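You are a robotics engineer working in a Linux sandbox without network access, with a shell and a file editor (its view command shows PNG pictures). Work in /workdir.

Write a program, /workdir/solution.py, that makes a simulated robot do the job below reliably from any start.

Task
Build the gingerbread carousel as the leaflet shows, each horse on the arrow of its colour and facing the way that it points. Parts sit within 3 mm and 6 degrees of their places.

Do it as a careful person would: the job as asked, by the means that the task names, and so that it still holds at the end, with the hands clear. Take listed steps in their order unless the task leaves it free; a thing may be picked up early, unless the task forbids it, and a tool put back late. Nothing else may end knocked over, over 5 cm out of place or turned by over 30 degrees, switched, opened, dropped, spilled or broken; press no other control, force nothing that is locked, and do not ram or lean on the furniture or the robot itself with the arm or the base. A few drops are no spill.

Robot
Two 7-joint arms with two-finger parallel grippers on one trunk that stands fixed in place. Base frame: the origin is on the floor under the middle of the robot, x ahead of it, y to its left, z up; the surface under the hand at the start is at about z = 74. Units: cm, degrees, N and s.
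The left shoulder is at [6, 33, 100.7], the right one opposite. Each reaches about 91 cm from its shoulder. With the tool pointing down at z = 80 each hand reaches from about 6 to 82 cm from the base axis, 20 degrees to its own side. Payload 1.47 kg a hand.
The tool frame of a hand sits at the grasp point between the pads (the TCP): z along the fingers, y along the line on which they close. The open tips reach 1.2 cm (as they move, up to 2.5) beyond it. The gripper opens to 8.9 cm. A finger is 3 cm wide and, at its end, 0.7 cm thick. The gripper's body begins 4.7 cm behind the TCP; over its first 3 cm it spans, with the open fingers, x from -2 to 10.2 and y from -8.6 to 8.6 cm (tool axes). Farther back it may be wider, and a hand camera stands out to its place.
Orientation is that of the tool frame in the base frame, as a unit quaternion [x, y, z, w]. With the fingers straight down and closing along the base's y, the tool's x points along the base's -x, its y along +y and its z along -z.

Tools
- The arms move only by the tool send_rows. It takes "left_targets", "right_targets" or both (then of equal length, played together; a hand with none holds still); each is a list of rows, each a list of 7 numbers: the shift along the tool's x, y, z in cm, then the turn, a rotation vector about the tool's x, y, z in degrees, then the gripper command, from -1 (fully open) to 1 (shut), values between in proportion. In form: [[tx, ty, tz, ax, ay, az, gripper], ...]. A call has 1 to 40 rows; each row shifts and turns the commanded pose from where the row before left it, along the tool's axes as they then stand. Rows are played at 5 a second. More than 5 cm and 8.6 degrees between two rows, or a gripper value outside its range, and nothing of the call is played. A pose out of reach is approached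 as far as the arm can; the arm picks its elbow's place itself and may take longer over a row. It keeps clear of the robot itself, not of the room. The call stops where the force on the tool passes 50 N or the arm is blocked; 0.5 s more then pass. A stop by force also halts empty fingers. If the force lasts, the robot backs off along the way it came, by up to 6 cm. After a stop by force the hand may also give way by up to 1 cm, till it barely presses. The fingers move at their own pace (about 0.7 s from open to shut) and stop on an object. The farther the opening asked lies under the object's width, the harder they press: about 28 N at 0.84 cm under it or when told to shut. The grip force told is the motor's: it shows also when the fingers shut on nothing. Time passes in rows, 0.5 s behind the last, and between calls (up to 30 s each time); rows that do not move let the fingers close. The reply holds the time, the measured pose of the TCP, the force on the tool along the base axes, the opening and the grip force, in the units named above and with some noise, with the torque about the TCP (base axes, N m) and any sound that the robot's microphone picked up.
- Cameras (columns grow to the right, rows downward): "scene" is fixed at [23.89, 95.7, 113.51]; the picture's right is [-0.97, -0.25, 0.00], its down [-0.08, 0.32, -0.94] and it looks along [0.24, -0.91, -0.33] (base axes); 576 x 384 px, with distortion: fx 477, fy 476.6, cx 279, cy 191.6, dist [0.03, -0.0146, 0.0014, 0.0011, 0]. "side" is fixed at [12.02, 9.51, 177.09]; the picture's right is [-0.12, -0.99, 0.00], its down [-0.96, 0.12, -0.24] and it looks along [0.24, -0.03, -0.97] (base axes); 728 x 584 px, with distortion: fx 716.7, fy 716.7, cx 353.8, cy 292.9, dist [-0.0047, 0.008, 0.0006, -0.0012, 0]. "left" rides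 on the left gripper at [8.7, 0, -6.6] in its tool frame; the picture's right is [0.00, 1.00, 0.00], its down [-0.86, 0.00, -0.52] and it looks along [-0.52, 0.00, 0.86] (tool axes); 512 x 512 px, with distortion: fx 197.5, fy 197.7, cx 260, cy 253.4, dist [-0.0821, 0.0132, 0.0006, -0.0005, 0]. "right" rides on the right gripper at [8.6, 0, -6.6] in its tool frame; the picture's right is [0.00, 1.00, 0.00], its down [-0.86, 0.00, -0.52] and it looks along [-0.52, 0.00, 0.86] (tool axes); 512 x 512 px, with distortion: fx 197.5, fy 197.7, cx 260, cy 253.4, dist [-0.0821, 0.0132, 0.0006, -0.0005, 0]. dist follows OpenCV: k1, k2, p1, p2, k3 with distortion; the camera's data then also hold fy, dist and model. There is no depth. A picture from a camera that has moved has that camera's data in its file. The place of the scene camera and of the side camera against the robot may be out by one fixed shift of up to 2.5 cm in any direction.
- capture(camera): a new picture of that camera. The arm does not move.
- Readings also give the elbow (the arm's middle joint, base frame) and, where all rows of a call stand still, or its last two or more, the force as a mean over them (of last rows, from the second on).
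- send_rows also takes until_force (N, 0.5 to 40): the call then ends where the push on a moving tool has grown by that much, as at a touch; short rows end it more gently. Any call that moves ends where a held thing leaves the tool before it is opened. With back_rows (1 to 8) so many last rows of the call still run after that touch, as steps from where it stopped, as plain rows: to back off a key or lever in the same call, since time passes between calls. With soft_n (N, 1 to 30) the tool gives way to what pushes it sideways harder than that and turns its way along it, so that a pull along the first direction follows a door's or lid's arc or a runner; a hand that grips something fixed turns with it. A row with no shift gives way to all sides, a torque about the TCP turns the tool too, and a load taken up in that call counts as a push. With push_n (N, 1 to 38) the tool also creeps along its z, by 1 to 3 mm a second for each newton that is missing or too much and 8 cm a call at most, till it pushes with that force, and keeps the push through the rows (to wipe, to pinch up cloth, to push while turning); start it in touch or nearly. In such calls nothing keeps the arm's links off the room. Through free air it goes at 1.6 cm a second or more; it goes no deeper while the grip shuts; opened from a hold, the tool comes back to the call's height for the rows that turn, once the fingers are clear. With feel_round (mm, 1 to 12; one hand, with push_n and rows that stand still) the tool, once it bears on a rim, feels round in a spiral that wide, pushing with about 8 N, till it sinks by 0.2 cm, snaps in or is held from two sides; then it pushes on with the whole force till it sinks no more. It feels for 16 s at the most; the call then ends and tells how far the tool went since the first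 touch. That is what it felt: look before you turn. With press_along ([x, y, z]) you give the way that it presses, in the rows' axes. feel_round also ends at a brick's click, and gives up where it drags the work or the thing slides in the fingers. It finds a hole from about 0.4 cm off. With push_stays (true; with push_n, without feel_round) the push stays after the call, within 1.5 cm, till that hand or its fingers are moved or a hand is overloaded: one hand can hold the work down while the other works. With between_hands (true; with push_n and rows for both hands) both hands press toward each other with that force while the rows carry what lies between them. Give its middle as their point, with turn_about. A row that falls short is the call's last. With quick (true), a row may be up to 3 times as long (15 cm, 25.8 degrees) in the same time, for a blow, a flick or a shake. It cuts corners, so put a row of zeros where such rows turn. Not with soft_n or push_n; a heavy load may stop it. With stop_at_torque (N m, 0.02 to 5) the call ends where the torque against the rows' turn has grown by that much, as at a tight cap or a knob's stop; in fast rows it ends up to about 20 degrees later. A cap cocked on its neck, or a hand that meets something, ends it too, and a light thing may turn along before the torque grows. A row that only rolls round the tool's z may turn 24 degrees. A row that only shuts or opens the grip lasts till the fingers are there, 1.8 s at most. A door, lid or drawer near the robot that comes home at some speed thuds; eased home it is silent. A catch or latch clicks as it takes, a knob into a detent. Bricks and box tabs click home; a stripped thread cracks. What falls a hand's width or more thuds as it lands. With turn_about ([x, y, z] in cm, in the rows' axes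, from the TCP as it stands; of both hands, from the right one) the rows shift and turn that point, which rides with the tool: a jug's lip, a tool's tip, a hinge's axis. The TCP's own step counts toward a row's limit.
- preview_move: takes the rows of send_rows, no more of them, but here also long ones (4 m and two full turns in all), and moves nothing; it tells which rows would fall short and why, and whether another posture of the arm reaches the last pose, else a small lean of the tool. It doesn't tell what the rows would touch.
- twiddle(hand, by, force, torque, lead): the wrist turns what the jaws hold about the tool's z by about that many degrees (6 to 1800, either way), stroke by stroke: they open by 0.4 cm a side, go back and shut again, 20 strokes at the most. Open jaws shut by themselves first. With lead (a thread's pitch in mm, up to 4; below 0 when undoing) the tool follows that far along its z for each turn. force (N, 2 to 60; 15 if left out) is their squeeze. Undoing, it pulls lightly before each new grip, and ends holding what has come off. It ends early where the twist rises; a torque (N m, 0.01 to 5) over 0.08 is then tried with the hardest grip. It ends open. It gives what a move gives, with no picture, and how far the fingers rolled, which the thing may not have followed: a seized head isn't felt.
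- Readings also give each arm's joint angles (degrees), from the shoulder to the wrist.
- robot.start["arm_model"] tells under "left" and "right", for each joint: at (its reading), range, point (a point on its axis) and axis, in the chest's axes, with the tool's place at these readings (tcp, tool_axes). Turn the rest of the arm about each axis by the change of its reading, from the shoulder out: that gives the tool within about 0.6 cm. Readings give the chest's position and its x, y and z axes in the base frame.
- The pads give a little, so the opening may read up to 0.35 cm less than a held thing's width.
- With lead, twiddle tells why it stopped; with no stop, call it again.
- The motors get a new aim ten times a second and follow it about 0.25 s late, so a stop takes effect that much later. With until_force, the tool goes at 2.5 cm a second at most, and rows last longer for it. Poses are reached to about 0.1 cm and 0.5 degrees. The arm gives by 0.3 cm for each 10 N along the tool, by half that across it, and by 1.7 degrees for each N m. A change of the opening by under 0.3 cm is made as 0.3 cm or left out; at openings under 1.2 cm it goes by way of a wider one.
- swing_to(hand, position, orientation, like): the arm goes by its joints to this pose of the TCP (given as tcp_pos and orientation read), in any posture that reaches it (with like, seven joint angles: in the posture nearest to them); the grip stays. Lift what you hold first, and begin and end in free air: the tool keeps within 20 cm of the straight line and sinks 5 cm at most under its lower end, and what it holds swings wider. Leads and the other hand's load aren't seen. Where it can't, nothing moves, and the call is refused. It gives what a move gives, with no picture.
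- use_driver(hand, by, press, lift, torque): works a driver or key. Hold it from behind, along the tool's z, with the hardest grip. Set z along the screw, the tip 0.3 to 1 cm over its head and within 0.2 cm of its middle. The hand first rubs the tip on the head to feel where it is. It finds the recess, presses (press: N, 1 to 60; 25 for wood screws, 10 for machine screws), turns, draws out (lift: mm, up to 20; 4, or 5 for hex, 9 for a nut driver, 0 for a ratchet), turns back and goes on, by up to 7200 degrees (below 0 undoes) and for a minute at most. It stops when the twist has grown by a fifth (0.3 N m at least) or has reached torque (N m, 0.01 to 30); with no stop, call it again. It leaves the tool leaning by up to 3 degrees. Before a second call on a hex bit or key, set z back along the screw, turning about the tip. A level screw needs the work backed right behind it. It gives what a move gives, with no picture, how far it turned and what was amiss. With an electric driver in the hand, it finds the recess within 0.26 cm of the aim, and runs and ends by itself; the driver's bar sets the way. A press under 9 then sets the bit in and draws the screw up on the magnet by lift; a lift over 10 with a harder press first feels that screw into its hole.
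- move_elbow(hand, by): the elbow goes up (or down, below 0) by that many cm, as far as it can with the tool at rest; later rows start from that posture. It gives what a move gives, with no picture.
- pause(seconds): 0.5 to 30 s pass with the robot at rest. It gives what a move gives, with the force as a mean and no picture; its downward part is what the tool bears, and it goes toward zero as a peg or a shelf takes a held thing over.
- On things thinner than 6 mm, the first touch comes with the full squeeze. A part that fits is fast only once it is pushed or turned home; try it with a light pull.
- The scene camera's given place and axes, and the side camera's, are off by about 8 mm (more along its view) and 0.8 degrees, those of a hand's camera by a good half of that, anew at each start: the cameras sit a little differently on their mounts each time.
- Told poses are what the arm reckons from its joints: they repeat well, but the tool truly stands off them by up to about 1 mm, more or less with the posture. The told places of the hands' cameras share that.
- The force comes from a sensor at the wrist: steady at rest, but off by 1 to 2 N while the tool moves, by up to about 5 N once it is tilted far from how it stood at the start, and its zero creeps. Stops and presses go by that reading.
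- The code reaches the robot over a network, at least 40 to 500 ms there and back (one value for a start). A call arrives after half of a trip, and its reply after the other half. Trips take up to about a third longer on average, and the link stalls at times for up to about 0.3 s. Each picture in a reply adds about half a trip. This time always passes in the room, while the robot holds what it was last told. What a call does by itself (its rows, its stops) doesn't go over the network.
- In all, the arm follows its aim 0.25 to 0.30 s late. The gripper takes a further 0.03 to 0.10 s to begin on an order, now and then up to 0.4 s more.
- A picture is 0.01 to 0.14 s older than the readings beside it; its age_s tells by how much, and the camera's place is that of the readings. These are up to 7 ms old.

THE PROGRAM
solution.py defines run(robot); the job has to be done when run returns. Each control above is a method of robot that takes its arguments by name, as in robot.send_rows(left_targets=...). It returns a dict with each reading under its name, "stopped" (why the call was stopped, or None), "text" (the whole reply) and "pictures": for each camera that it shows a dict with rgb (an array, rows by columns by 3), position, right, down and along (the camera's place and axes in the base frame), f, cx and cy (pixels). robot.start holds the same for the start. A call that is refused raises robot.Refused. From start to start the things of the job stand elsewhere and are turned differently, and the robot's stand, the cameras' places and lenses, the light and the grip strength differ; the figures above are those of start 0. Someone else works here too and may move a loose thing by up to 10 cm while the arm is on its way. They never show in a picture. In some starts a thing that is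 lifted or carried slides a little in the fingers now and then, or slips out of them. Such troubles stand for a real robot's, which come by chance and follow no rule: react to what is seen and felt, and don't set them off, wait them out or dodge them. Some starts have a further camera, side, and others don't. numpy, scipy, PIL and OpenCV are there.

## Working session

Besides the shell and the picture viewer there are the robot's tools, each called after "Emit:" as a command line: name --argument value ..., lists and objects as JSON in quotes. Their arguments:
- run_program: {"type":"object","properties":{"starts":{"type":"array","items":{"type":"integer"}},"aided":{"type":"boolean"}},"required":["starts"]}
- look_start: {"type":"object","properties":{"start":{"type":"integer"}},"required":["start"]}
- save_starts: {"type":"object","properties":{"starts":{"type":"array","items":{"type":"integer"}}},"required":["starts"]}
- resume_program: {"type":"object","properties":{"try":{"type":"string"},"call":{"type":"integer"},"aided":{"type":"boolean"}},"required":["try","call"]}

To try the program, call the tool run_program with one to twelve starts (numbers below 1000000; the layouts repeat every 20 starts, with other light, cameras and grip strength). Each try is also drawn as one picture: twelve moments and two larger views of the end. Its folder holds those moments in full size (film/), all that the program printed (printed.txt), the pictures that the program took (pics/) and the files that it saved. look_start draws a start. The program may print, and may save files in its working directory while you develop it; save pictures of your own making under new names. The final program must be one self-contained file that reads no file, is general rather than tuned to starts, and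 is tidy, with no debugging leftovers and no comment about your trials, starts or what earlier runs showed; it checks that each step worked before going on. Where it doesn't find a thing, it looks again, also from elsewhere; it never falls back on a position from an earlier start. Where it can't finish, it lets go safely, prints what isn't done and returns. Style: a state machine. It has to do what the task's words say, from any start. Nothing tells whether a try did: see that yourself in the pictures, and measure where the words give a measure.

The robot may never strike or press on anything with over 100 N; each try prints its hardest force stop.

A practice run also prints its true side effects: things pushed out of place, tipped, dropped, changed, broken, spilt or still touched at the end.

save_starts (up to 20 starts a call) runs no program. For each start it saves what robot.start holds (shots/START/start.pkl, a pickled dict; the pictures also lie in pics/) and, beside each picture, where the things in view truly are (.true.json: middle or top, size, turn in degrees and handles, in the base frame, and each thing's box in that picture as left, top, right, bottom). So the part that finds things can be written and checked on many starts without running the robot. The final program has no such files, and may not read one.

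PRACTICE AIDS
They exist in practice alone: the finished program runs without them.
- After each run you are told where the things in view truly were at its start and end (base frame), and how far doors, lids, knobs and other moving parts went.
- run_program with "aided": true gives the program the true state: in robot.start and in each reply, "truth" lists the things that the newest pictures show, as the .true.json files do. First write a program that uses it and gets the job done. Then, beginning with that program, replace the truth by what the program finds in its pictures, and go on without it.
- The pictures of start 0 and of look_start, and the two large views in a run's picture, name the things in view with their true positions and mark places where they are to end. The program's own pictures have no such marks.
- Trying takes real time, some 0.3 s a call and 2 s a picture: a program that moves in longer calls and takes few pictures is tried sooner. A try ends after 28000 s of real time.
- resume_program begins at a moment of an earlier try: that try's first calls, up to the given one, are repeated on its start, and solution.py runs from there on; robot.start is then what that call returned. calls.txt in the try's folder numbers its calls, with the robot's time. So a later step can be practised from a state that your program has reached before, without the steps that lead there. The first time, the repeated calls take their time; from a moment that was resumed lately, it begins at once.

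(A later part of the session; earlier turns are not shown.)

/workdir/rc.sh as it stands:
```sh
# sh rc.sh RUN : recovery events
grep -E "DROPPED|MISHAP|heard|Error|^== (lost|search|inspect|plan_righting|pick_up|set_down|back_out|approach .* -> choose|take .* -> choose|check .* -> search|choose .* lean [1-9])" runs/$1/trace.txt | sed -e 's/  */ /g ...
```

```bash
cd /workdir && ls runs/033_start47; tail -5 runs/033_start47/calls.txt | cut -c1-200; cat runs/033_start47/printed.txt | tail; for s in 45 49 50 51 52 53; do echo "=== $s"; sh rc.sh 033_start$s; done
```

```text
calls.txt
film
film.png
pics
printed.txt
solution.py
353 899.0 s send_rows
354 900.4 s send_rows
355 901.8 s send_rows
356 907.6 s send_rows
357 907.6 s capture
The yellow horse has left the fingers.
Stopped: the yellow horse could not be taken to its seat
Stopped: something broke
=== 45
#117 t264.8 [carry blue] send_rows right 17 [48.2, 0.0, 90.8] e(1.8 -4.3 -0.0) F[0.1, -0.1, 0.2] o0.8 g0.0 ['heard: thud
 DROPPED blue 11 [ -0.1 -10.4 6.8]
search blue -> inspect n 127
inspect blue -> choose n 138 mid [49.5 -0.4 77.8 ] axis [0.0 0.7 0.6] y [-0.0 0.6 -0.7]
plan_righting blue -> pick_up n 138 right pick [49.4 -1.9 78.5] y91 p-0 put [ 44.3 -13.5 78.3] y120 p-48 -48.4
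pick_up blue -> search n 144 
search blue -> inspect n 169
inspect blue -> search n 180 
 MISHAP the blue was not found
search blue -> give_up n 214
approach green -> choose n 219 
approach green -> choose n 224 
approach green -> choose n 229 
search green -> inspect n 236
inspect green -> choose n 247 mid [ 51.1 -28.0 79.0] axis [-0. -0. 1.] y [0.0 1. 0. ]
approach green -> choose n 252 
search green -> inspect n 259
inspect green -> choose n 270 mid [ 51.1 -28.0 79.0] axis [-0. -0. 1.] y [0.0 1. 0. ]
#271 t879.4 [approach green] send_rows right 4 [51.1, -27.9, 88.7] e(0.0 0.0 -7.2) F[-0.3, -0.6, 0.6] o1.9 g0.0 stopped 
 MISHAP something broke
 DROPPED stick 8 [-10.8 -22.3 7.9]
search stick -> inspect n 331
inspect stick -> choose n 342 mid [ 36.7 -15.7 81.8] axis [-0. 0. -1.] y [ 0.9 -0.2 -0. ]
plan_righting stick -> pick_up n 342 left pick [ 36.7 -15.6 82.5] y-66 p-20 put [36.6 50.4 82.0] y30 p-20 None
pick_up stick -> search n 349 
search stick -> inspect n 365
inspect stick -> choose n 376 mid [ 36.7 -15.7 81.0] axis [ 0. -0. 1.] y [0.2 0.9 0. ]
check stick -> search n 399 
search stick -> inspect n 415
inspect stick -> choose n 427 mid [42.1 15.0 79.9] axis [ 0. -0. 1.] y [-0.9 -0.3 -0. ]
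check stick -> search n 446 
search stick -> inspect n 453
inspect stick -> choose n 464 mid [37.5 19.1 77.6] axis [ 0.7 -0.6 0.2] y [-0.7 -0.6 0.2]
plan_righting stick -> pick_up n 464 left pick [38.5 18.2 80.6] y-42 p-35 put [42.6 26.0 80.6] y30 p-35 None
pick_up stick -> set_down n 472 
set_down stick -> inspect n 480 mid [41.5 25.3 77.7] axis [0.8 0.4 0.2] y [ 0.4 -0.8 0.2]
inspect stick -> choose n 492 mid [41.9 25.6 75.9] axis [-0.8 -0.5 -0. ] y [-0.4 0.8 0.2]
plan_righting stick -> pick_up n 492 left pick [40.1 24.6 78.5] y31 p-35 put [47.2 26.3 78.5] y-30 p-35 None
pick_up stick -> set_down n 500 
set_down stick -> inspect n 508 mid [49.0 25.3 76.0 ] axis [-0.8 0.4 0.0] y [0.4 0.8 0.2]
inspect stick -> choose n 520 mid [49.0 25.3 76.0] axis [ 0.8 -0.5 -0.0] y [ 0.4 0.8 -0.2]
plan_righting stick -> pick_up n 520 left pick [50.2 24.7 78.5] y-30 p-35 put [36.6 51.8 78.5] y90 p-35 None
pick_up stick -> set_down n 528 
set_down stick -> inspect n 536 mid [36.6 50.3 76.0] axis [ 0. 1. -0.0] y [-0.9 -0.0 -0.3]
inspect stick -> choose n 548 mid [36.6 50.3 75.9] axis [-0.0 -1. -0.0] y [ 0.9 -0.0 -0.2]
plan_righting stick -> pick_up n 548 left pick [36.6 48.6 78.4] y90 p-20 put [47.5 26.2 78.4] y-30 p-20 None
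pick_up stick -> set_down n 556 
set_down stick -> inspect n 564 mid [49.0 25.4 76.1] axis [-0.8 0.4 0.0 ] y [-0.4 -0.8 -0.2]
inspect stick -> choose n 576 mid [49.0 25.4 75.9] axis [-0.8 0.4 0. ] y [0.4 0.8 0.1]
plan_righting stick -> pick_up n 576 left pick [47.2 26.4 78.5] y150 p35 put [41.6 -3.3 83.3] y-30 p-55 -54.9
pick_up stick -> set_down n 584 
set_down stick -> choose n 592 mid [43.9 -4.6 81.2] axis [0. 0. 1.] y [-0.6 -0.7 0. ]
#727 t2325.1 [carry gumdrop] send_rows left 14 [31.6, 5.3, 91.7] e(-19.3 -12.4 -1.9) F[-1.1, -0.1, 0.7] o2.0 g0.0 ['hear
 DROPPED gumdrop 8 [-16.7 -5.1 10.5]
search gumdrop -> inspect n 738
inspect gumdrop -> choose n 749 mid [31.5 5.5 76.5] axis [-0. 0. 1.] y [-0.9 0.2 -0. ]
#848 t2604.6 [carry cone] send_rows left 15 [32.8, 36.5, 92.2] e(-15.4 26.1 -1.6) F[-1.1, 0.0, 0.6] o4.8 g0.0 ['heard: t
 DROPPED cone 9 [-15.5 26.0 11.3]
search cone -> inspect n 858
inspect cone -> choose n 869 mid [32.9 36.4 78.2] axis [ 0. -0. 1.] y [ 0.9 -0.0 -0. ]
=== 49
#94 t221.8 [carry pink] send_rows right 26 [37.6, -5.6, 90.7] e(2.1 -7.4 -0.0) F[-0.2, -0.3, -0.1] o0.8 g0.0 ['heard: th
 DROPPED pink 20 [-4.3 -7.3 6.7]
search pink -> inspect n 104
inspect pink -> choose n 115 mid [ 39.5 -13.4 75.8] axis [-0.1 -0.9 0. ] y [ 0. -0. -1.]
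plan_righting pink -> pick_up n 117 left pick [ 39.8 -11.3 77.9] y-98 p-0 put [49.3 16.7 78.1] y180 p-0 None
pick_up pink -> set_down n 125 
set_down pink -> inspect n 133 mid [46.5 17.0 76.2] axis [-1. -0.0 0.0 ] y [-0.0 -0.0 -1. ]
inspect pink -> choose n 145 mid [46.6 17.0 75.9] axis [-1. 0.0 0. ] y [-0. 0. -1.]
plan_righting pink -> pick_up n 145 left pick [48.5 17.0 78.4] y180 p35 put [45.1 18.0 78.2] y-30 p-55 -54.9
pick_up pink -> set_down n 154 
set_down pink -> choose n 162 mid [47.0 16.5 78.4] axis [0. 0. 1.] y [ 0.8 -0.4 0. ]
approach pink -> choose n 165 
search pink -> inspect n 171
inspect pink -> choose n 182 mid [47.9 15.5 75.9] axis [ 0.8 -0.4 0. ] y [ 0. -0. -1.]
plan_righting pink -> pick_up n 182 left pick [46.1 16.5 78.3] y-28 p-20 put [49.3 16.7 78.4] y180 p-20 None
pick_up pink -> set_down n 192 
set_down pink -> inspect n 200 mid [46.5 17.0 76.1 ] axis [-1. -0.0 0.0] y [-0.0 0.0 -1. ]
inspect pink -> choose n 212 mid [46.6 17.0 75.9] axis [-1. 0.0 0. ] y [-0. 0. -1.]
plan_righting pink -> pick_up n 212 left pick [48.4 17.0 78.4] y180 p35 put [45.1 18.0 78.2] y-30 p-55 -54.9
pick_up pink -> set_down n 222 
set_down pink -> choose n 230 mid [47.1 16.5 78.4] axis [0. 0. 1.] y [ 0.8 -0.5 0. ]
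approach pink -> choose n 233 
search pink -> inspect n 239
inspect pink -> choose n 250 mid [49.2 14.7 75.9] axis [ 0.8 -0.5 0. ] y [ 0. -0. -1.]
plan_righting pink -> pick_up n 250 left pick [47.5 15.9 78.0] y-36 p-0 put [49.3 16.7 78.1] y180 p-0 None
pick_up pink -> set_down n 259 
set_down pink -> inspect n 267 mid [46.4 17.0 76.1] axis [-1. -0.0 0.0 ] y [-0.0 0.0 -1. ]
inspect pink -> search n 279 
search pink -> inspect n 286
 MISHAP the pink could not be measured
inspect pink -> give_up n 297 
 DROPPED stick 6 [-11.5 -40.0 8.0]
search stick -> inspect n 454
inspect stick -> search n 465 
search stick -> inspect n 481
inspect stick -> choose n 492 mid [39.6 -3.4 76.7] axis [-0.8 0.4 -0.2 ] y [ 0.0 -0.4 -0.8]
 MISHAP the stick lies where it cannot be picked up
plan_righting stick -> give_up n 492 left pick [ 30.4 -38.2 86.9] y-15 p-0 put [49.3 16.7 78.1] y180 p-0 0
=== 50
 DROPPED blue 6 [ 2.9 -17.5 6.8]
search blue -> inspect n 133
inspect blue -> choose n 144 mid [ 50.5 -16.4 77.6] axis [-0.0 -1. 0. ] y [-0. 0. 1.]
plan_righting blue -> pick_up n 144 right pick [ 50.5 -15.2 79.9 ] y90 p-55 put [ 45.0 -17.3 78.4] y30 p35 34.9
pick_up blue -> set_down n 153 
set_down blue -> choose n 161 mid [ 43.5 -18.6 78.4 ] axis [0. 0. 1.] y [0.8 0.5 0. ]
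choose blue -> approach n 161 blue horse right -56 -17 lean 10
approach blue -> choose n 164 
search blue -> inspect n 170
inspect blue -> choose n 181 mid [ 40.2 -20.4 75.8] axis [-0.8 -0.4 0. ] y [0. 0. 1.]
plan_righting blue -> pick_up n 183 left pick [ 42.3 -19.3 78.4] y-152 p-35 put [50.5 20.1 78.4] y-30 p-35 None
pick_up blue -> set_down n 191 
set_down blue -> inspect n 199 mid [53.1 18.8 76.0] axis [ 0.8 -0.5 -0.0] y [-0.0 -0.0 1. ]
inspect blue -> choose n 211 mid [53.0 18.8 75.9 ] axis [ 0.8 -0.5 0. ] y [-0. 0. 1.]
plan_righting blue -> pick_up n 211 left pick [51.2 19.8 77.9] y-30 p-0 put [33.6 42.6 78.0 ] y30 p-0 None
pick_up blue -> set_down n 222 
set_down blue -> inspect n 230 mid [36.5 44.1 76.1] axis [0.8 0.4 0.0] y [-0.0 -0.0 1. ]
inspect blue -> choose n 242 mid [36.4 44.0 75.9] axis [0.8 0.5 0. ] y [-0. -0. 1.]
plan_righting blue -> pick_up n 242 left pick [34.8 43.1 78.4] y30 p35 put [28.7 41.0 78.2] y-60 p-55 -54.9
pick_up blue -> set_down n 251 
set_down blue -> choose n 259 mid [30.2 38.9 78.4 ] axis [0. 0. 1.] y [-0.4 0.8 0. ]
approach blue -> choose n 262 
search blue -> inspect n 277
inspect blue -> choose n 289 mid [30.5 37.6 75.9] axis [ 0.3 -0.9 0. ] y [-0. 0. 1.]
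plan_righting blue -> pick_up n 289 left pick [29.5 39.8 78.4] y-67 p-35 put [35.0 41.5 78.4] y90 p-35 None
pick_up blue -> set_down n 298 
set_down blue -> inspect n 306 mid [34.7 44.5 76.0] axis [0.0 1. 0.0] y [ 0.0 -0.0 1. ]
inspect blue -> choose n 318 mid [34.7 44.4 75.9] axis [0.0 1. 0. ] y [ 0. -0. 1.]
plan_righting blue -> pick_up n 318 left pick [34.7 42.6 78.4] y90 p35 put [28.7 41.0 78.2] y-60 p-55 -54.9
pick_up blue -> set_down n 327 
set_down blue -> choose n 335 mid [30.2 38.9 78.4 ] axis [0. 0. 1.] y [-0.5 0.8 0. ]
approach blue -> choose n 338 
search blue -> inspect n 344
inspect blue -> choose n 355 mid [30.4 37.7 75.9] axis [ 0.4 -0.8 0. ] y [-0. 0. 1.]
 MISHAP the blue could not be taken to its seat
 DROPPED stick 8 [-10.8 -31.5 7.9]
search stick -> inspect n 476
inspect stick -> choose n 487 mid [ 28.0 -30.7 75.9] axis [0.9 0.3 0. ] y [-0.3 0.8 0.4]
plan_righting stick -> pick_up n 487 right pick [ 29.6 -30.0 78.4] y22 p20 put [33.4 18.8 78.4] y180 p20 None
pick_up stick -> set_down n 495 
set_down stick -> inspect n 503 mid [35.2 18.9 76.2] axis [-0.9 -0.0 0.0] y [ 0.0 -0.8 0.4]
inspect stick -> choose n 515 mid [35.2 18.8 75.9] axis [1. 0.0 0.0] y [ 0.0 -0.3 0.9]
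plan_righting stick -> pick_up n 517 left pick [37.2 18.9 78.4] y0 p35 put [53.0 20.3 83.3] y-30 p-55 -54.8
pick_up stick -> set_down n 524 
set_down stick -> choose n 532 mid [55.1 19.1 81.2 ] axis [0. 0. 1.] y [-0.9 0.1 0. ]
#561 t1470.1 [carry stick] send_rows right 27 [43.8, -17.9, 96.4] e(-6.0 -14.5 0.0) F[-0.3, 0.5, 0.2] o0.6 g0.0 stopped 
search stick -> inspect n 570
inspect stick -> search n 581 
 MISHAP the stick was not found
search stick -> give_up n 615
=== 51
#115 t247.5 [carry blue] send_rows right 16 [43.2, 2.7, 90.7] e(2.5 -5.7 -0.0) F[-0.2, 0.1, 0.3] o0.9 g0.0 ['heard: thud
 DROPPED blue 10 [ 0.5 -11.8 6.8]
search blue -> inspect n 124
inspect blue -> choose n 135 mid [44.7 0.3 78.4] axis [0. 0. 1.] y [-0.1 0.9 -0. ]
#247 t549.7 [carry stick] send_rows left 20 [38.9, -3.8, 96.4] e(-11.6 -18.4 0.0) F[0.1, 0.1, 0.1] o0.7 g0.1 ['heard: th
 DROPPED stick 14 [ -3.7 -18.4 8.0]
search stick -> inspect n 265
inspect stick -> search n 277 
 MISHAP the stick was not found
search stick -> give_up n 311
=== 52
back_out pink -> enter n 111 
#155 t319.5 [carry green] send_rows right 23 [47.8, -9.2, 90.7] e(-0.8 -13.4 -0.0) F[-0.1, -0.9, -0.9] o0.8 g0.0 ['heard
 DROPPED green 17 [ 4.3 -17.2 6.8]
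search green -> inspect n 164
inspect green -> choose n 175 mid [ 47.7 -13.3 80.2] axis [0. 0. 1.] y [-0.4 0.8 0. ]
 DROPPED stick 25 [ 0.8 4.1 12.8 ]
search stick -> inspect n 234
inspect stick -> search n 245 
search stick -> inspect n 261
inspect stick -> choose n 273 mid [56.1 9.8 74.5] axis [-0.1 -0.9 -0.0] y [-0.9 0.1 0.2]
 MISHAP the stick lies where it cannot be picked up
plan_righting stick -> give_up n 273 
=== 53
#75 t177.7 [carry purple] send_rows right 26 [43.5, 2.1, 90.8] e(2.4 -15.6 0.0) F[-0.2, -0.2, -0.2] o0.8 g0.1 ['heard: t
 DROPPED purple 20 [ 0.3 -9.5 6.8]
search purple -> inspect n 85
inspect purple -> choose n 96 mid [44.3 -0.4 78.4] axis [ 0. -0. 1.] y [-1. -0.0 0. ]
back_out purple -> enter n 115 
back_out pink -> enter n 146 
back_out pink -> enter n 153 
back_out pink -> enter n 160 
back_out stick -> enter n 247 
back_out stick -> enter n 255 
#334 t707.9 [carry stick] send_rows right 30 [45.5, 4.2, 96.3] e(-0.0 -0.0 -0.0) F[-0.3, -0.4, 0.1] o0.7 g0.0 ['heard: t
 DROPPED stick 24 [ 2.3 -7.4 7.9]
 MISHAP the stick was not found
search stick -> give_up n 371
```

```bash
cd /workdir && ls && wc -l src/*.py && cp -r src src_v10 && cat src/a_head.py src/b_models.py
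```

```text
a.txt
b.txt
ba0.py
ba1.py
cal0.pkl
cal1.pkl
cal8.pkl
dev.py
devrun.py
devx.py
e1.py
e2.py
e3.py
e4.py
e5.py
e6.py
e7.py
e8.py
e9.py
ed.py
extra.py
lib.py
mk.sh
pics
rc.sh
runs
shape.py
shots
sm.sh
solution.py
src
src_v6
src_v7
src_v8
src_v9
start0
t.py
t2.py
tr.sh
util.py
v
x1.py
xlib.py
  185 src/a_head.py
  105 src/b_models.py
  333 src/c_vision.py
  215 src/d_motion.py
  826 src/e_job.py
 1664 total
"""Builds the gingerbread carousel.

Each hand camera is first calibrated on the carousel's base. Every part is then found by its
colours, measured by fitting a solid model to the edges in the pictures, gripped lightly, measured
again in the fingers and lowered into its seat under a force guard. Units: cm, degrees, N.
"""
from collections import namedtuple

import cv2
import numpy as np
from scipy.ndimage import gaussian_filter1d, map_coordinates
from scipy.optimize import least_squares
from scipy.spatial import ConvexHull
from scipy.spatial.transform import Rotation


# ---------------------------------------------------------------------------------- geometry

def pose(place=(0, 0, 0), rotation=None):
    """A 4 x 4 rigid transform."""
    T = np.eye(4)
    T[:3, 3] = place
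    if rotation is not None:
        T[:3, :3] = rotation.as_matrix()
    return T


def turn(axes, *angles):
    return pose(rotation=Rotation.from_euler(axes, angles if len(angles) > 1 else angles[0], degrees=True))


def upright(place, yaw=0.0):
    return pose(place) @ turn('z', yaw)


def pointing_down(place, yaw, pitch=0.0, roll=0.0):
    """A tool pose with the fingers down and the camera's side toward yaw."""
    return upright(place, yaw) @ turn('XYX', 180, -pitch, roll)


def step(six):
    """The transform of a shift (cm) and a rotation vector (degrees)."""
    return pose(six[:3], Rotation.from_rotvec(six[3:], degrees=True))


def unstep(T):
    return np.r_[T[:3, 3], Rotation.from_matrix(T[:3, :3]).as_rotvec(degrees=True)]


def inverse(T):
    return np.linalg.inv(T)


def apply(T, points):
    return np.asarray(points, float) @ T[:3, :3].T + T[:3, 3]


def shifted(T, by):
    return pose(by) @ T


def raised(T, by):
    return shifted(T, (0, 0, by))


def at_height(T, height):
    return raised(T, height - T[2, 3])


def levelled(T, axes, within=5):
    """T, turned so that one of the given axes is plumb, if it nearly is."""
    for axis in T[:3, axes].T:
        if abs(axis[2]) > np.cos(np.radians(within)):
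            return pose(T[:3, 3], Rotation.from_rotvec(np.cross(axis, (0, 0, np.sign(axis[2])))) * Rotation.from_matrix(T[:3, :3]))
    return T


def yaw_of(T):
    return np.degrees(np.arctan2(T[1, 0], T[0, 0]))


def pitch_of(tool):
    """How far a tool leans toward its camera's side."""
    return -np.degrees(np.arcsin(tool[2, 0]))


def tilt_of(T):
    return np.degrees(np.arccos(min(1.0, abs(T[2, 2]))))


def wrap(angle):
    return (angle + 180) % 360 - 180


def apart(A, B):
    """The level distance between two poses."""
    return np.linalg.norm(A[:2, 3] - B[:2, 3])


def unit(vectors):
    return vectors / np.linalg.norm(vectors, axis=-1, keepdims=True)


def lattice(*axes):
    return np.stack(np.meshgrid(*axes, indexing='ij'), -1).reshape(-1, len(axes))


def span(reach, pitch):
    count = int(round(reach / pitch))
    return np.arange(-count, count + 1) * pitch


class Solid:
    """A convex piece of a model. Its colour may be None (any); a mute piece only hides others."""

    def __init__(self, colour, points, mute=False):
        hull = ConvexHull(points)
        facet, corner = np.nonzero(hull.neighbors > np.arange(len(hull.neighbors))[:, None])
        self.colour, self.mute = colour, mute
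        self.points = hull.points[hull.vertices]
        self.centre = self.points.mean(0)
        self.radius = np.linalg.norm(self.points - self.centre, axis=1).max()
        self.facets = hull.equations
        self.planes = np.unique(hull.equations.round(6), axis=0)
        self.sides = np.c_[facet, hull.neighbors[facet, corner]]
        self.ends = hull.points[hull.simplices[facet[:, None], (corner[:, None] + [1, 2]) % 3]]

    def outline(self, eye, spacing):
        """Points along the silhouette seen from eye, and the outward directions across the view."""
        facing = self.facets[:, :3] @ eye + self.facets[:, 3] > 0
        ends = self.ends[facing[self.sides[:, 0]] != facing[self.sides[:, 1]]]
        if not len(ends):
            return np.zeros((0, 3)), np.zeros((0, 3))
        across = np.cross(ends[:, 1] - ends[:, 0], unit(ends.mean(1) - eye))
        lengths = np.linalg.norm(across, axis=1)
        total = np.cumsum(lengths)
        marks = np.arange(spacing / 2, total[-1], spacing)
        which = np.searchsorted(total, marks)
        share = ((total[which] - marks) / lengths[which])[:, None]
        points = ends[which, 0] * share + ends[which, 1] * (1 - share)
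        outward = unit(across[which])
        return points, outward * np.sign(np.sum(outward * (points - self.centre), 1))[:, None]

    def ranges(self, eye, rays):
        """How far each ray from eye runs till it meets the piece (inf if it misses)."""
        ranges = np.full(len(rays), np.inf)
        near = np.linalg.norm(np.cross(rays, self.centre - eye), axis=1) < self.radius
        slope = rays[near] @ self.planes[:, :3].T + 1e-12
        crossing = -(self.planes[:, :3] @ eye + self.planes[:, 3]) / slope
        enter = np.where(slope < 0, crossing, 0).max(1, initial=0)
        leave = np.where(slope > 0, crossing, np.inf).min(1)
        ranges[near] = np.where(enter < leave, enter, np.inf)
        return ranges


def inner_points(model, colour, count=50):
    """Points spread through a model's pieces of one colour."""
    random, pieces = np.random.default_rng(0), [piece for piece in model if piece.colour == colour]
    sizes, points = np.array([piece.radius ** 2 for piece in pieces]), []
    for piece in random.choice(pieces, count, p=sizes / sizes.sum()):
        a, b = random.choice(piece.points, 2)
        point = a + random.beta(0.4, 0.4) * (b - a)
        points.append(point - 0.12 * unit(point - piece.centre + 1e-6))
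    return np.array(points)


def lathe(profile, at=(0, 0), sides=32):
    """The corners of a body of revolution with the given (radius, height) profile."""
    angles = (np.arange(sides) + 0.5) * 2 * np.pi / sides
    return [(at[0] + r * np.cos(a), at[1] + r * np.sin(a), z) for r, z in profile for a in angles]


def disc(radius, low, high, at=(0, 0), sides=32):
    return lathe([(radius, low), (radius, high)], at, sides)


def slab(outline, thickness):
    """The corners of an upright plate with the given (x, z) outline."""
    return [(x, y, z) for x, z in outline for y in (-thickness / 2, thickness / 2)]


def box(xs, ys, zs):
    return lattice(xs, ys, zs)


# ---------------------------------------------------------------------------- the kit's parts

ARROW_COLOURS = ('yellow', 'purple', 'pink', 'blue', 'green')
HOLES = [turn('z', 72 * k) @ pose((7.8, 0, 0)) for k in range(5)]
SLOTS = [turn('z', 72 * k + 36) @ upright((6.4, 0, 0), 90) for k in range(5)]


def base_model(colours):
    """The base, with its origin in the middle of its top."""
    model = [Solid('brown', disc(9.4, -1.5, 0), mute=True), Solid(None, disc(1.84, 0, 0.002))]
    for hole, slot, colour in zip(HOLES, SLOTS, colours):
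        head = [(x, y, z) for x, y in ((1.8, -1.5), (1.8, 1.5), (3.22, 0)) for z in (0, 0.066)]
        model += [Solid('dark', disc(0.52, 0, 0.002, hole[:2, 3], 16)),
                  Solid(colour, apply(slot, box((-1.92, 1.8), (-1.11, 1.11), (0, 0.066)))),
                  Solid(colour, apply(slot, head)),
                  Solid('dark', apply(slot, box((-1.53, 1.53), (-0.43, 0.43), (0.066, 0.068))))]
    return model


def horse_model(colour):
    """A horse that faces +x, with its origin under the middle of its foot."""
    dough = [
        [(-1.3, 0), (1.3, 0), (1.48, 0.2), (1.48, 1.93), (-1.48, 1.93), (-1.48, 0.2)],
        [(-1.46, 1.93), (-0.95, 1.93), (-0.76, 3.0), (-1.43, 2.73)],
        [(-1.43, 2.73), (-0.76, 3.0), (-1.83, 3.53)],
        [(0.61, 1.93), (1.22, 1.93), (1.22, 3.0), (0.61, 3.0)],
        [(1.75, 2.43), (2.02, 2.55), (1.88, 3.5), (1.55, 3.7), (1.55, 3.03)],
        [(-0.76, 3.0), (-0.1, 2.88), (1.55, 3.03), (1.55, 4.24), (-1.52, 4.24), (-1.83, 3.53)],
        [(-2.5, 3.0), (-2.35, 2.96), (-1.83, 3.53), (-1.52, 4.24), (-2.11, 4.38), (-2.5, 3.66)],
        [(0.47, 4.24), (1.55, 4.24), (1.88, 5.57), (1.73, 6.0), (1.48, 5.8), (0.8, 5.2)],
        [(1.55, 4.65), (2.36, 4.26), (2.51, 4.6), (2.25, 5.12), (1.88, 5.57), (1.5, 5.2)]]
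    icing = [[(-1.11, 4.4), (0.45, 4.38), (0.43, 4.26), (-1.1, 4.26)],
             [(-1.1, 4.26), (0.43, 4.26), (0.3, 3.48), (-0.4, 3.15), (-1.01, 3.46)],
             [(0.45, 4.55), (0.8, 4.48), (1.07, 5.03), (0.72, 5.43)],
             [(1.07, 5.03), (1.55, 5.46), (1.42, 5.85), (0.72, 5.43)]]
    return [Solid('brown', slab(part, 0.8)) for part in dough] + [Solid(colour, slab(part, 0.9)) for part in icing]


def star_model():
    """The star in the x-z plane, with its origin at the end of its pin."""
    corners = [((0.83 if k % 2 else 1.67) * np.sin(k * np.pi / 5), 3.6 + (0.83 if k % 2 else 1.67) * np.cos(k * np.pi / 5))
               for k in range(10)]
    rays = [[corners[k - 1], corners[k], corners[k + 1], (0, 3.6)] for k in range(0, 10, 2)]
    return [Solid('yellow', slab(ray, 0.8)) for ray in rays] + [Solid(None, lathe([(0.13, 0), (0.26, 0.15), (0.26, 2.8)], sides=12))]


def piping(start, end):
    """A line of white icing on the roof, between two (radius, angle) places."""
    a, b = (radius * np.array([np.cos(np.radians(angle)), np.sin(np.radians(angle))]) for radius, angle in (start, end))
    side = 0.1 * unit(b - a)[::-1] * [1, -1]
    return Solid('white', [(*corner, z) for corner in (a - side, a + side, b - side, b + side) for z in (0.85, 0.99)])


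def roof_model():
    """The roof, with its origin in the middle of its underside."""
    model = [Solid('brown', disc(9.5, 0, 0.85, sides=72)), Solid('brown', disc(2.0, 0.85, 2.45)), Solid(None, disc(0.7, 2.45, 2.452))]
    model += [Solid(None, disc(0.65, 0.85, 0.852, hole[:2, 3], 20)) for hole in HOLES]
    model += [piping((3.0, angle), (6.18, angle)) for angle in range(0, 360, 72)]
    return model + [piping((9.21, angle), (8.9, angle + half)) for angle in range(0, 360, 18) for half in (-9, 9)]


def column_model():
    model = [Solid('tan', lathe([(1.68, 0), (1.8, 0.15), (1.8, 2.55)]))]
    for ring in 2.68 + 1.53 * np.arange(5):
        model += [Solid('white', disc(1.91, ring - 0.125, ring + 0.125)), Solid('tan', disc(1.8, ring + 0.125, min(ring + 1.405, 9.6)))]
    return model + [Solid('tan', lathe([(0.55, 9.6), (0.55, 10.3), (0.3, 10.8)], sides=16))]


def stripe_patch(start, first):
    """An eighth of a turn of a stick's red spiral, which rises by 4.5 cm a turn from the angle start."""
    return Solid('red', [apply(turn('z', start + angle), (0.503, 0, np.clip(angle / 80 + side, 0.15, 11.45)))
                         for angle in first + np.array([0, 22.5, 45]) for side in (-0.38, 0.38)])


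STICK = [Solid('candy', lathe([(0.35, 0), (0.5, 0.15), (0.5, 11.45), (0.35, 11.6)], sides=16))]
STRIPED_STICK = STICK + [stripe_patch(start, first) for start in (0, 180) for first in np.arange(11.25, 900, 45)]
GUMDROP = [Solid('green', lathe([(1.11, 0), (1.11, 1.2), (0.87, 1.85), (0.4, 2.14), (0.05, 2.19)]))]
CONE = [Solid('tan', lathe([(2.54, 0), (2.62, 0.1), (2.62, 1.45), (2.45, 2.18), (0.71, 5.62)])),
        Solid('dark', disc(0.28, 5.62, 5.622, sides=12))]
STAR, ROOF, COLUMN = star_model(), roof_model(), column_model()

# Plainer shapes for the search, in the colours that the parts blur to from afar.
PLAIN_STICK = [Solid('striped', disc(0.49, 0, 11.6, sides=12))]
PLAIN_COLUMN = [Solid('wafer', disc(1.85, 0, 9.6))]
PLAIN_ROOF = [Solid('brown', disc(8.9, 0.75, 0.85)), Solid('brown', disc(2.0, 0.85, 2.45))]
PLAIN_ROOF += [Solid('white', disc(0.65, 0.85, 0.852, hole[:2, 3], 12)) for hole in HOLES]


def finger_reach(opening):
    """How far the fingertips lie beyond the TCP."""
    return float(np.interp(opening, [1, 4, 7, 8.9], [2.5, 2.3, 1.85, 1.2]))


def hand_model(opening):
    """The gripper and its camera in the tool frame."""
    tip, half = finger_reach(opening), opening / 2
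    model = [box((-3, 3.4), (-5.8, 5.8), (-20, -5.2)), box((-6, -3), (-2, 2), (-14, -7.3))]
    for side in (-1, 1):
        link = [(half + 0.2, tip - 4), (half + 1.5, tip - 4), (5.8 + 0.32 * opening, tip - 6.5), (5.8, -5.5), (1.2, -5.5)]
        model += [box((-1.52, 1.52), (side * half, side * (half + 0.72)), (tip - 3.9, tip)),
                  box((-0.95, 0.95), (side * half, side * (half + 1.45)), (tip - 4.2, tip - 0.8)),
                  [(x, side * y, z) for x in (-1.35, 1.35) for y, z in link]]
    return [Solid('dark', points) for points in model]
```

```bash
cd /workdir && cat src/c_vision.py
```

```text
# ------------------------------------------------------------------------------------ vision

# Hue (middle, half width) and the least and greatest saturation of each colour.
COLOURS = {
    'brown': (22, 8, 0.52, 1.1), 'tan': (35, 6, 0.49, 0.8), 'wafer': (34, 6, 0.25, 0.8), 'yellow': (52, 12, 0.40, 1.1),
    'green': (125, 35, 0.27, 1.1), 'blue': (213, 25, 0.30, 1.1), 'purple': (275, 28, 0.25, 1.1),
    'pink': (333, 20, 0.25, 0.66), 'red': (0, 13, 0.40, 1.1), 'white': (0, 360, -1, 0.25),
}
LOOKALIKES = {'striped': ('candy', 'pink'), 'pink': ('candy', 'pink'), 'wafer': ('tan',)}


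def ramp(values, width):
    return np.clip(0.5 + values / width, 0, 1)


def colour_cast(rgb):
    """The tint that the camera gives to white, from the palest of the picture's bright places."""
    pixels = cv2.resize(rgb[:300], None, fx=0.25, fy=0.25, interpolation=cv2.INTER_AREA).reshape(-1, 3) + 1
    value = pixels.max(1)
    pixels = pixels[(value >= min(np.percentile(value, 40), 200)) & (value < 255)]
    paleness = pixels.min(1) / pixels.max(1)
    pixels = pixels[paleness >= np.percentile(paleness, 75)]
    return np.median(pixels / pixels.mean(1, keepdims=True), axis=0)


class View:
    """One picture. mount is the camera's true pose against the one that the robot tells."""

    def __init__(self, picture, mount=np.eye(4), offset=(0, 0, 0), cast=None):
        axes = np.c_[picture['right'], picture['down'], picture['along']]
        self.told = pose(np.add(picture['position'], offset), Rotation.from_matrix(axes))
        self.pose = self.told @ mount
        self.focal = np.array([picture['f'], picture.get('fy', picture['f'])])
        self.middle = np.array([picture['cx'], picture['cy']])
        self.distortion = picture.get('dist', np.zeros(5))
        rgb = np.asarray(picture['rgb'], np.float32)
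        self.cast = colour_cast(rgb) if cast is None else cast
        self.rgb = (rgb / self.cast * 215 / np.percentile(rgb.max(2), 88)).astype(np.float32)
        self.masks, self.others, self.open_rows = {}, [], len(self.rgb)

    @property
    def eye(self):
        return self.pose[:3, 3]

    def project(self, points):
        local = (points - self.eye) @ self.pose[:3, :3]
        x, y = np.moveaxis(local[..., :2] / np.maximum(local[..., 2:], 1e-3), -1, 0)
        k1, k2, p1, p2, k3 = self.distortion
        r = np.minimum(x * x + y * y, 5.0)
        gain = 1 + r * (k1 + r * (k2 + r * k3))
        bent = np.stack([x * gain + 2 * p1 * x * y + p2 * (r + 2 * x * x),
                         y * gain + 2 * p2 * x * y + p1 * (r + 2 * y * y)], -1)
        return bent * self.focal + self.middle

    def shows(self, pixels, margin=4):
        return np.all((pixels > margin) & (pixels < np.array(self.rgb.shape[1::-1]) - 1 - margin), -1)

    def mask(self, colour):
        """How well each pixel has the colour, from 0 to 1."""
        if colour not in self.masks:
            hsv = cv2.cvtColor(cv2.GaussianBlur(self.rgb, (0, 0), 0.6) / 255, cv2.COLOR_RGB2HSV)
            hue, saturation, value = np.moveaxis(hsv, -1, 0)
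            if colour == 'dark':
                mask = ramp(0.27 - value, 0.2)
            elif colour == 'striped':
                red, green, blue = np.moveaxis(cv2.GaussianBlur(self.rgb, (0, 0), 1.2) + 25, -1, 0)
                mask = ramp(np.log(red * blue / green ** 2) - 0.06, 0.08) * ramp(red / blue - 1.05, 0.1) * ramp(25 - abs(wrap(hue)), 10)
            elif colour == 'candy':
                mask = np.maximum(self.mask('red'), self.mask('white'))
            else:
                middle, half, least, most = COLOURS[colour]
                mask = (ramp(half - abs(wrap(hue - middle)), 0.5 * half) * ramp(saturation - least, 0.12)
                        * ramp(most - saturation, 0.12) * ramp(value - (0.25 if colour == 'white' else 0.08), 0.08))
            self.masks[colour] = mask.astype(np.float32)
        return self.masks[colour]

    def match(self, colours, pixels):
        """How well pixels[i] (any shape) have colours[i]; 0.5 where the colour is None."""
        result = np.full(pixels.shape[:-1], 0.5)
        for colour in set(colours) - {None}:
            rows = colours == colour
            result[rows] = sample(self.mask(colour), pixels[rows])
        return result


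def sample(image, pixels):
    return map_coordinates(image, [pixels[..., 1], pixels[..., 0]], order=1)


def first_hit(model, eye, rays):
    """For each ray, the index of the first piece of the model that it meets (-1: none), and how far."""
    ranges = np.array([piece.ranges(eye, rays) for piece in model] + [np.full(len(rays), 1e6)])
    index = ranges.argmin(0)
    return np.where(index == len(model), -1, index), ranges.min(0)


class Contour:
    """The edges of a model that a view should show, in the model's frame.

    others lists further (model, pose) pairs that may stand in the way.
    """

    def __init__(self, view, model, T, others=(), spacing=1.5):
        eye = apply(inverse(T), view.eye)
        self.view, self.pixel = view, np.linalg.norm(eye - model[0].centre) / view.focal[0]
        lines = [(i, *piece.outline(eye, spacing * self.pixel)) for i, piece in enumerate(model) if not piece.mute]
        owner = np.concatenate([np.full(len(points), i) for i, points, _ in lines])
        points, outward = (np.vstack([line[k] for line in lines]) for k in (1, 2))
        colours = np.array([piece.colour for piece in model] + ['none'], object)
        depth = np.linalg.norm(points - eye, axis=1)
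        inner, _ = first_hit(model, eye, unit(points - 0.7 * self.pixel * outward - eye))
        keep = (inner == owner) & view.shows(view.project(apply(T, points)))
        probes = unit(points + 0.7 * self.pixel * outward - eye)
        outer, outer_depth = first_hit(model, eye, probes)
        keep &= (colours[outer] != colours[owner]) & (outer_depth > depth - 1.0)
        for other, U in [*others, *view.others]:
            for side in (-2, 2):
                rays = unit(apply(inverse(U) @ T, points + side * self.pixel * outward) - apply(inverse(U), view.eye))
                keep &= first_hit(other, apply(inverse(U), view.eye), rays)[1] > depth - 0.3
        self.points, self.outward, self.colours = points[keep], outward[keep], colours[owner][keep]

    def contrast(self, poses, margin=1.5):
        """For each pose, the sum over the edges of how much more of their colour lies inside than outside."""
        sides = self.points[:, None] + np.array([-1, 1])[:, None] * margin * self.pixel * self.outward[:, None]
        world = np.einsum('nsj,pij->nspi', sides, poses[:, :3, :3]) + poses[:, :3, 3]
        match = self.view.match(self.colours, self.view.project(world))
        return (match[:, 0] - match[:, 1]).sum(0)

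    def seek(self, T, reach):
        """Finds the picture's edge near each point, within reach pixels along the normal."""
        view = self.view
        start = view.project(apply(T, self.points))
        tangent = np.cross(self.outward, unit(self.points - apply(inverse(T), view.eye)))
        along = unit(view.project(apply(T, self.points + 0.01 * tangent)) - start)
        self.normal = along[:, ::-1] * [1, -1]
        self.normal *= np.sign(np.sum(self.normal * (view.project(apply(T, self.points + 0.01 * self.outward)) - start), 1))[:, None]
        offsets = span(reach + 2, 0.25)
        line = start[:, None] + offsets[:, None] * self.normal[:, None]
        strip = line[:, :, None] + np.array([-0.8, 0, 0.8])[:, None] * along[:, None, None]
        rgb = np.stack([sample(view.rgb[..., c], strip) for c in range(3)], -1)
        across = gaussian_filter1d(rgb.mean(2), 2.4, axis=1, order=1, mode='nearest') * 4
        sideways = gaussian_filter1d(rgb[:, :, 2] - rgb[:, :, 0], 2.4, axis=1, mode='nearest') / 1.6
        strength = np.linalg.norm(across, axis=2)
        match = view.match(self.colours, line)
        merit = (strength - np.linalg.norm(sideways, axis=2))[:, 6:-6]
        merit *= (0.3 + match[:, :-12]) * (1.3 - match[:, 12:]) * np.exp(-0.5 * (offsets[6:-6] / (reach + 0.5)) ** 2)
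        before, peak, after = strength[:, 5:-7], strength[:, 6:-6], strength[:, 7:-5]
        merit *= (peak >= before) & (peak >= after)
        best = np.arange(len(merit)), merit.argmax(1)
        a, b, c = before[best], peak[best], after[best]
        offset = offsets[6:-6][best[1]] + 0.25 * np.clip((a - c) / (2 * (a - 2 * b + c) - 1e-9), -1, 1)
        self.found = start + offset[:, None] * self.normal
        self.weight = np.clip(merit[best] / 8, 0, 1) * (b > 3)

    def errors(self, T):
        return np.sum((self.view.project(apply(T, self.points)) - self.found) * self.normal, 1)


class Fit:
    """A pose of a model, refined till its edges lie on those of the views.

    slack says how far (cm, degrees) the truth may lie from the guess, along and about the axes of
    pivot (the model's own if left out); 0 holds a freedom fixed. met is the number of the
    model's edge points that were met, and support their share.
    """
    NOISE, SWELL = 0.6, 0.04    # the scatter of edges (pixels), and how much too fat or thin (cm) a model may be

    def __init__(self, views, model, guess, slack, others=(), pivot=None, reaches=(3, 2, 1.5)):
        pivot = guess if pivot is None else pivot
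        slack, change, rest = np.r_[slack, self.SWELL], np.zeros(7), inverse(pivot) @ guess
        free = np.flatnonzero(slack)
        for reach in reaches:
            contours = [Contour(view, model, pivot @ step(change[:6]) @ rest, others) for view in views]
            for contour in contours:
                contour.seek(pivot @ step(change[:6]) @ rest, reach)
            weight = np.concatenate([contour.weight for contour in contours])

            def errors(x):
                return np.concatenate([contour.errors(pivot @ step(x[:6]) @ rest) + x[6] / contour.pixel for contour in contours])

            for scale in (reach / 2, reach / 3, reach / 4, reach / 4):
                error = errors(change)
                slope = np.array([errors(change + 0.01 * np.eye(7)[k]) - error for k in free]).T / 0.01
                trust = weight / (1 + (error / scale) ** 2) / self.NOISE ** 2
                information = slope.T @ (slope * trust[:, None]) + np.diag(slack[free] ** -2)
                change[free] -= np.linalg.solve(information, slope.T @ (trust * error) + change[free] / slack[free] ** 2)
        self.pose, self.change, self.contours, self.count = pivot @ step(change[:6]) @ rest, change, contours, len(weight)
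        self.spread = np.linalg.inv(information)[:-1, :-1]
        self.met = float(np.sum(np.sqrt(weight) * (abs(errors(change)) < 0.8)))
        self.support = self.met / max(self.count, 12)


def best_pose(views, model, guess, changes, others=(), pivot=None, margin=1.5):
    """Of the changes to guess, the one whose outline best parts the model's colours, and its score (1 at most)."""
    pivot = guess if pivot is None else pivot
    moves = np.tile(np.eye(4), (len(changes), 1, 1))
    moves[:, :3, :3], moves[:, :3, 3] = Rotation.from_rotvec(changes[:, 3:], degrees=True).as_matrix(), changes[:, :3]
    poses = pivot @ moves @ inverse(pivot) @ guess
    contours = [Contour(view, model, guess, others, spacing=2.5) for view in views]
    scores = sum(contour.contrast(poses, margin) for contour in contours)
    return poses[scores.argmax()], float(scores.max() / max(10, sum(len(contour.points) for contour in contours)))


def level_changes(reach, pitch, yaws=(0,)):
    return lattice(span(reach, pitch), span(reach, pitch), [0], [0], [0], yaws)


GRID_X, GRID_Y = np.arange(12, 80, 0.4), np.arange(-70, 70, 0.4)


def likely_places(views, marks, height, spacing):
    """Places on the table, best first, where the views show a thing's marks.

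    A mark is (colour, height over the thing's origin, radius of a ring, share of it in that colour);
    a share below 0 counts against the place.
    """
    total, seen = 0, 0
    for view in views:
        score, inside = 0, True
        for colour, z, radius, share in marks:
            pixels = view.project(lattice(GRID_X, GRID_Y, [height + z])).reshape(len(GRID_X), len(GRID_Y), 2)
            ring = abs(np.hypot(*np.meshgrid(*[span(radius + 0.8, 0.4)] * 2)) - radius) < 0.25 + 0.11 * radius
            score += np.minimum(cv2.filter2D(sample(view.mask(colour), pixels), -1, ring / ring.sum()) / share, 1.5)
            inside &= view.shows(pixels) & (pixels[..., 1] < view.open_rows)
        total, seen = total + inside * np.minimum(score / sum(mark[3] > 0 for mark in marks), 1.2), seen + inside
    score = cv2.GaussianBlur(total / (seen + 0.3), (0, 0), 0.7)
    places = []
    while score.max() > 0.25 and len(places) < 14:
        i, j = np.unravel_index(score.argmax(), score.shape)
        places.append(np.array([GRID_X[i], GRID_Y[j], height]))
        score[np.hypot(GRID_X[:, None] - GRID_X[i], GRID_Y - GRID_Y[j]) < spacing] = 0
    return places


class Clue:
    """Where a view shows some colours, apart from the known (model, pose) pairs. The first colour is the telling one."""

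    def __init__(self, view, colours, known):
        taken, self.level = np.zeros((2, *view.rgb.shape[:2]), np.float32)
        pieces = [(piece.colour, apply(T, piece.points)) for model, T in known for piece in model]
        for colour, points in sorted(pieces, key=lambda piece: piece[1][:, 2].mean()):
            outline = cv2.convexHull(np.clip(view.project(points), -3000, 3000).round().astype(np.int32))
            cv2.fillConvexPoly(self.level, outline, float(points[:, 2].mean()))
            cv2.fillConvexPoly(taken, outline, float(colour in LOOKALIKES.get(colours[0], colours[:1])))
        taken[int(view.open_rows):] = 1
        self.view, self.clear = view, 1 - cv2.dilate(taken, np.ones((5, 5)))
        self.masks = [view.mask(colour) * self.clear for colour in colours]

    def at(self, image, points):
        """The image's values where the view shows these points; 0 if they are hidden or outside it."""
        column, row = np.moveaxis(np.clip(self.view.project(points) + 1.5, 0, np.add(image.shape[::-1], 1)).astype(int), -1, 0)
        return np.pad(image, 1)[row, column] * (np.pad(self.level, 1)[row, column] < points[..., 2] + 0.5)


def blobs(clues, points, size):
    """Of the points, those at which the views agree on a patch of the telling colour of about this size, best first."""
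    total = seen = 0
    for clue in clues:
        width = size * clue.view.focal[0] / (clue.view.eye[2] - points[:, 2].min()) / 3
        patch = cv2.GaussianBlur(clue.masks[0], (0, 0), width) - cv2.GaussianBlur(clue.masks[0], (0, 0), 4 * width)
        total, seen = total + clue.at(np.sqrt(np.maximum(patch, 0)), points), seen + clue.at(clue.clear, points)
    score, places = total / (seen + 0.7), []
    while score.max() > 0.2 and len(places) < 5:
        places.append(points[score.argmax()])
        score[np.linalg.norm(points[:, :2] - places[-1][:2], axis=1) < 3] = 0
    return places


def tumbled_poses(clues, samples, place, floor):
    """Poses, best first, that put a thing's sample points (an array for each colour) where the views show their colours.

    Many poses near the place climb side by side, so that rival poses survive.
    """
    random, middle = np.random.default_rng(0), samples[0].mean(0)
    images = [[cv2.GaussianBlur(mask + 0.4 * (1 - clue.clear), (0, 0), 1) - 0.4 for mask in clue.masks] for clue in clues]

    def score(turns, places):
        total = 0
        for k, group in enumerate(samples):
            points = np.einsum('nij,kj->nki', turns.as_matrix(), group - middle) + places[:, None]
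            total += np.mean([clue.at(image[k], points).mean(1) for clue, image in zip(clues, images)], axis=0) / (1 + k)
            total -= 0.2 * np.maximum(floor - points[..., 2].min(1), 0)
        return total

    turns, places = Rotation.random(8000, random), place + random.normal(0, 0.5, (8000, 3))
    best = np.argsort(-score(turns, places))[:150]
    for width in np.geomspace(1, 0.06, 16):
        kept, noise = np.repeat(best, 12), random.normal(0, width, (len(best) * 12, 6))
        noise[::12] = 0
        turns, places = Rotation.from_rotvec(0.25 * noise[:, 3:]) * turns[kept], places[kept] + 0.6 * noise[:, :3]
        scores = score(turns, places)
        best = 12 * np.arange(len(best)) + scores.reshape(-1, 12).argmax(1)
    return [pose(places[k], turns[k]) @ pose(-middle) for k in best[np.argsort(-scores[best])]]


def arrow_ring(view, place):
    """How far (cm) the arrows round a place are from an even ring, the base's pose, and their colours in order.

    The base's x axis runs through the first hole after the green arrow.
    """
    ground = lattice(span(10, 0.2), span(10, 0.2), [0])
    ground = place + ground[np.linalg.norm(ground, axis=1) < 10]
    weights = np.array([sample(view.mask(colour), view.project(ground)) > 0.7 for colour in ARROW_COLOURS])
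    if weights.sum(1).min() < 40:
        return np.inf, None, None
    spots = np.array([np.median(ground[weight], axis=0) for weight in weights])
    centre = spots.mean(0)
    angles = np.degrees(np.arctan2(*(spots - centre).T[1::-1]))
    order = np.argsort((angles - angles[ARROW_COLOURS.index('green')] - 1) % 360)
    offsets = angles[order] - 72 * np.arange(5) - 40
    base = upright(centre, offsets[0] + wrap(offsets - offsets[0]).mean())
    misses = [np.linalg.norm(apply(base @ slot, (0.45, 0, 0)) - spot) for slot, spot in zip(SLOTS, spots[order])]
    return np.mean(misses), base, [ARROW_COLOURS[k] for k in order]


def calibrate(views, base):
    """The camera's mount and the base's pose that explain where each view sees the base.

    Each view comes with the base's pose as fitted in that view alone.
    """
    def errors(x):
        mount, T = step(x[:6]), upright(x[6:9], x[9])
        rows = [x[:6] / [0.5, 0.5, 0.5, 0.5, 0.5, 0.5]]
        for view, fit in views:
            seen = view.told @ mount @ inverse(view.pose) @ fit.pose
            spread = fit.spread + np.diag([0.03] * 3 + [0.06] * 3) ** 2
            rows.append(np.linalg.solve(np.linalg.cholesky(spread), unstep(inverse(seen) @ T)))
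        return np.concatenate(rows)

    result = least_squares(errors, np.r_[np.zeros(6), base[:3, 3], yaw_of(base)], loss='soft_l1', f_scale=2.0)
    return step(result.x[:6]), upright(result.x[6:9], result.x[9]), np.sqrt(np.mean(result.fun[6:] ** 2))
```

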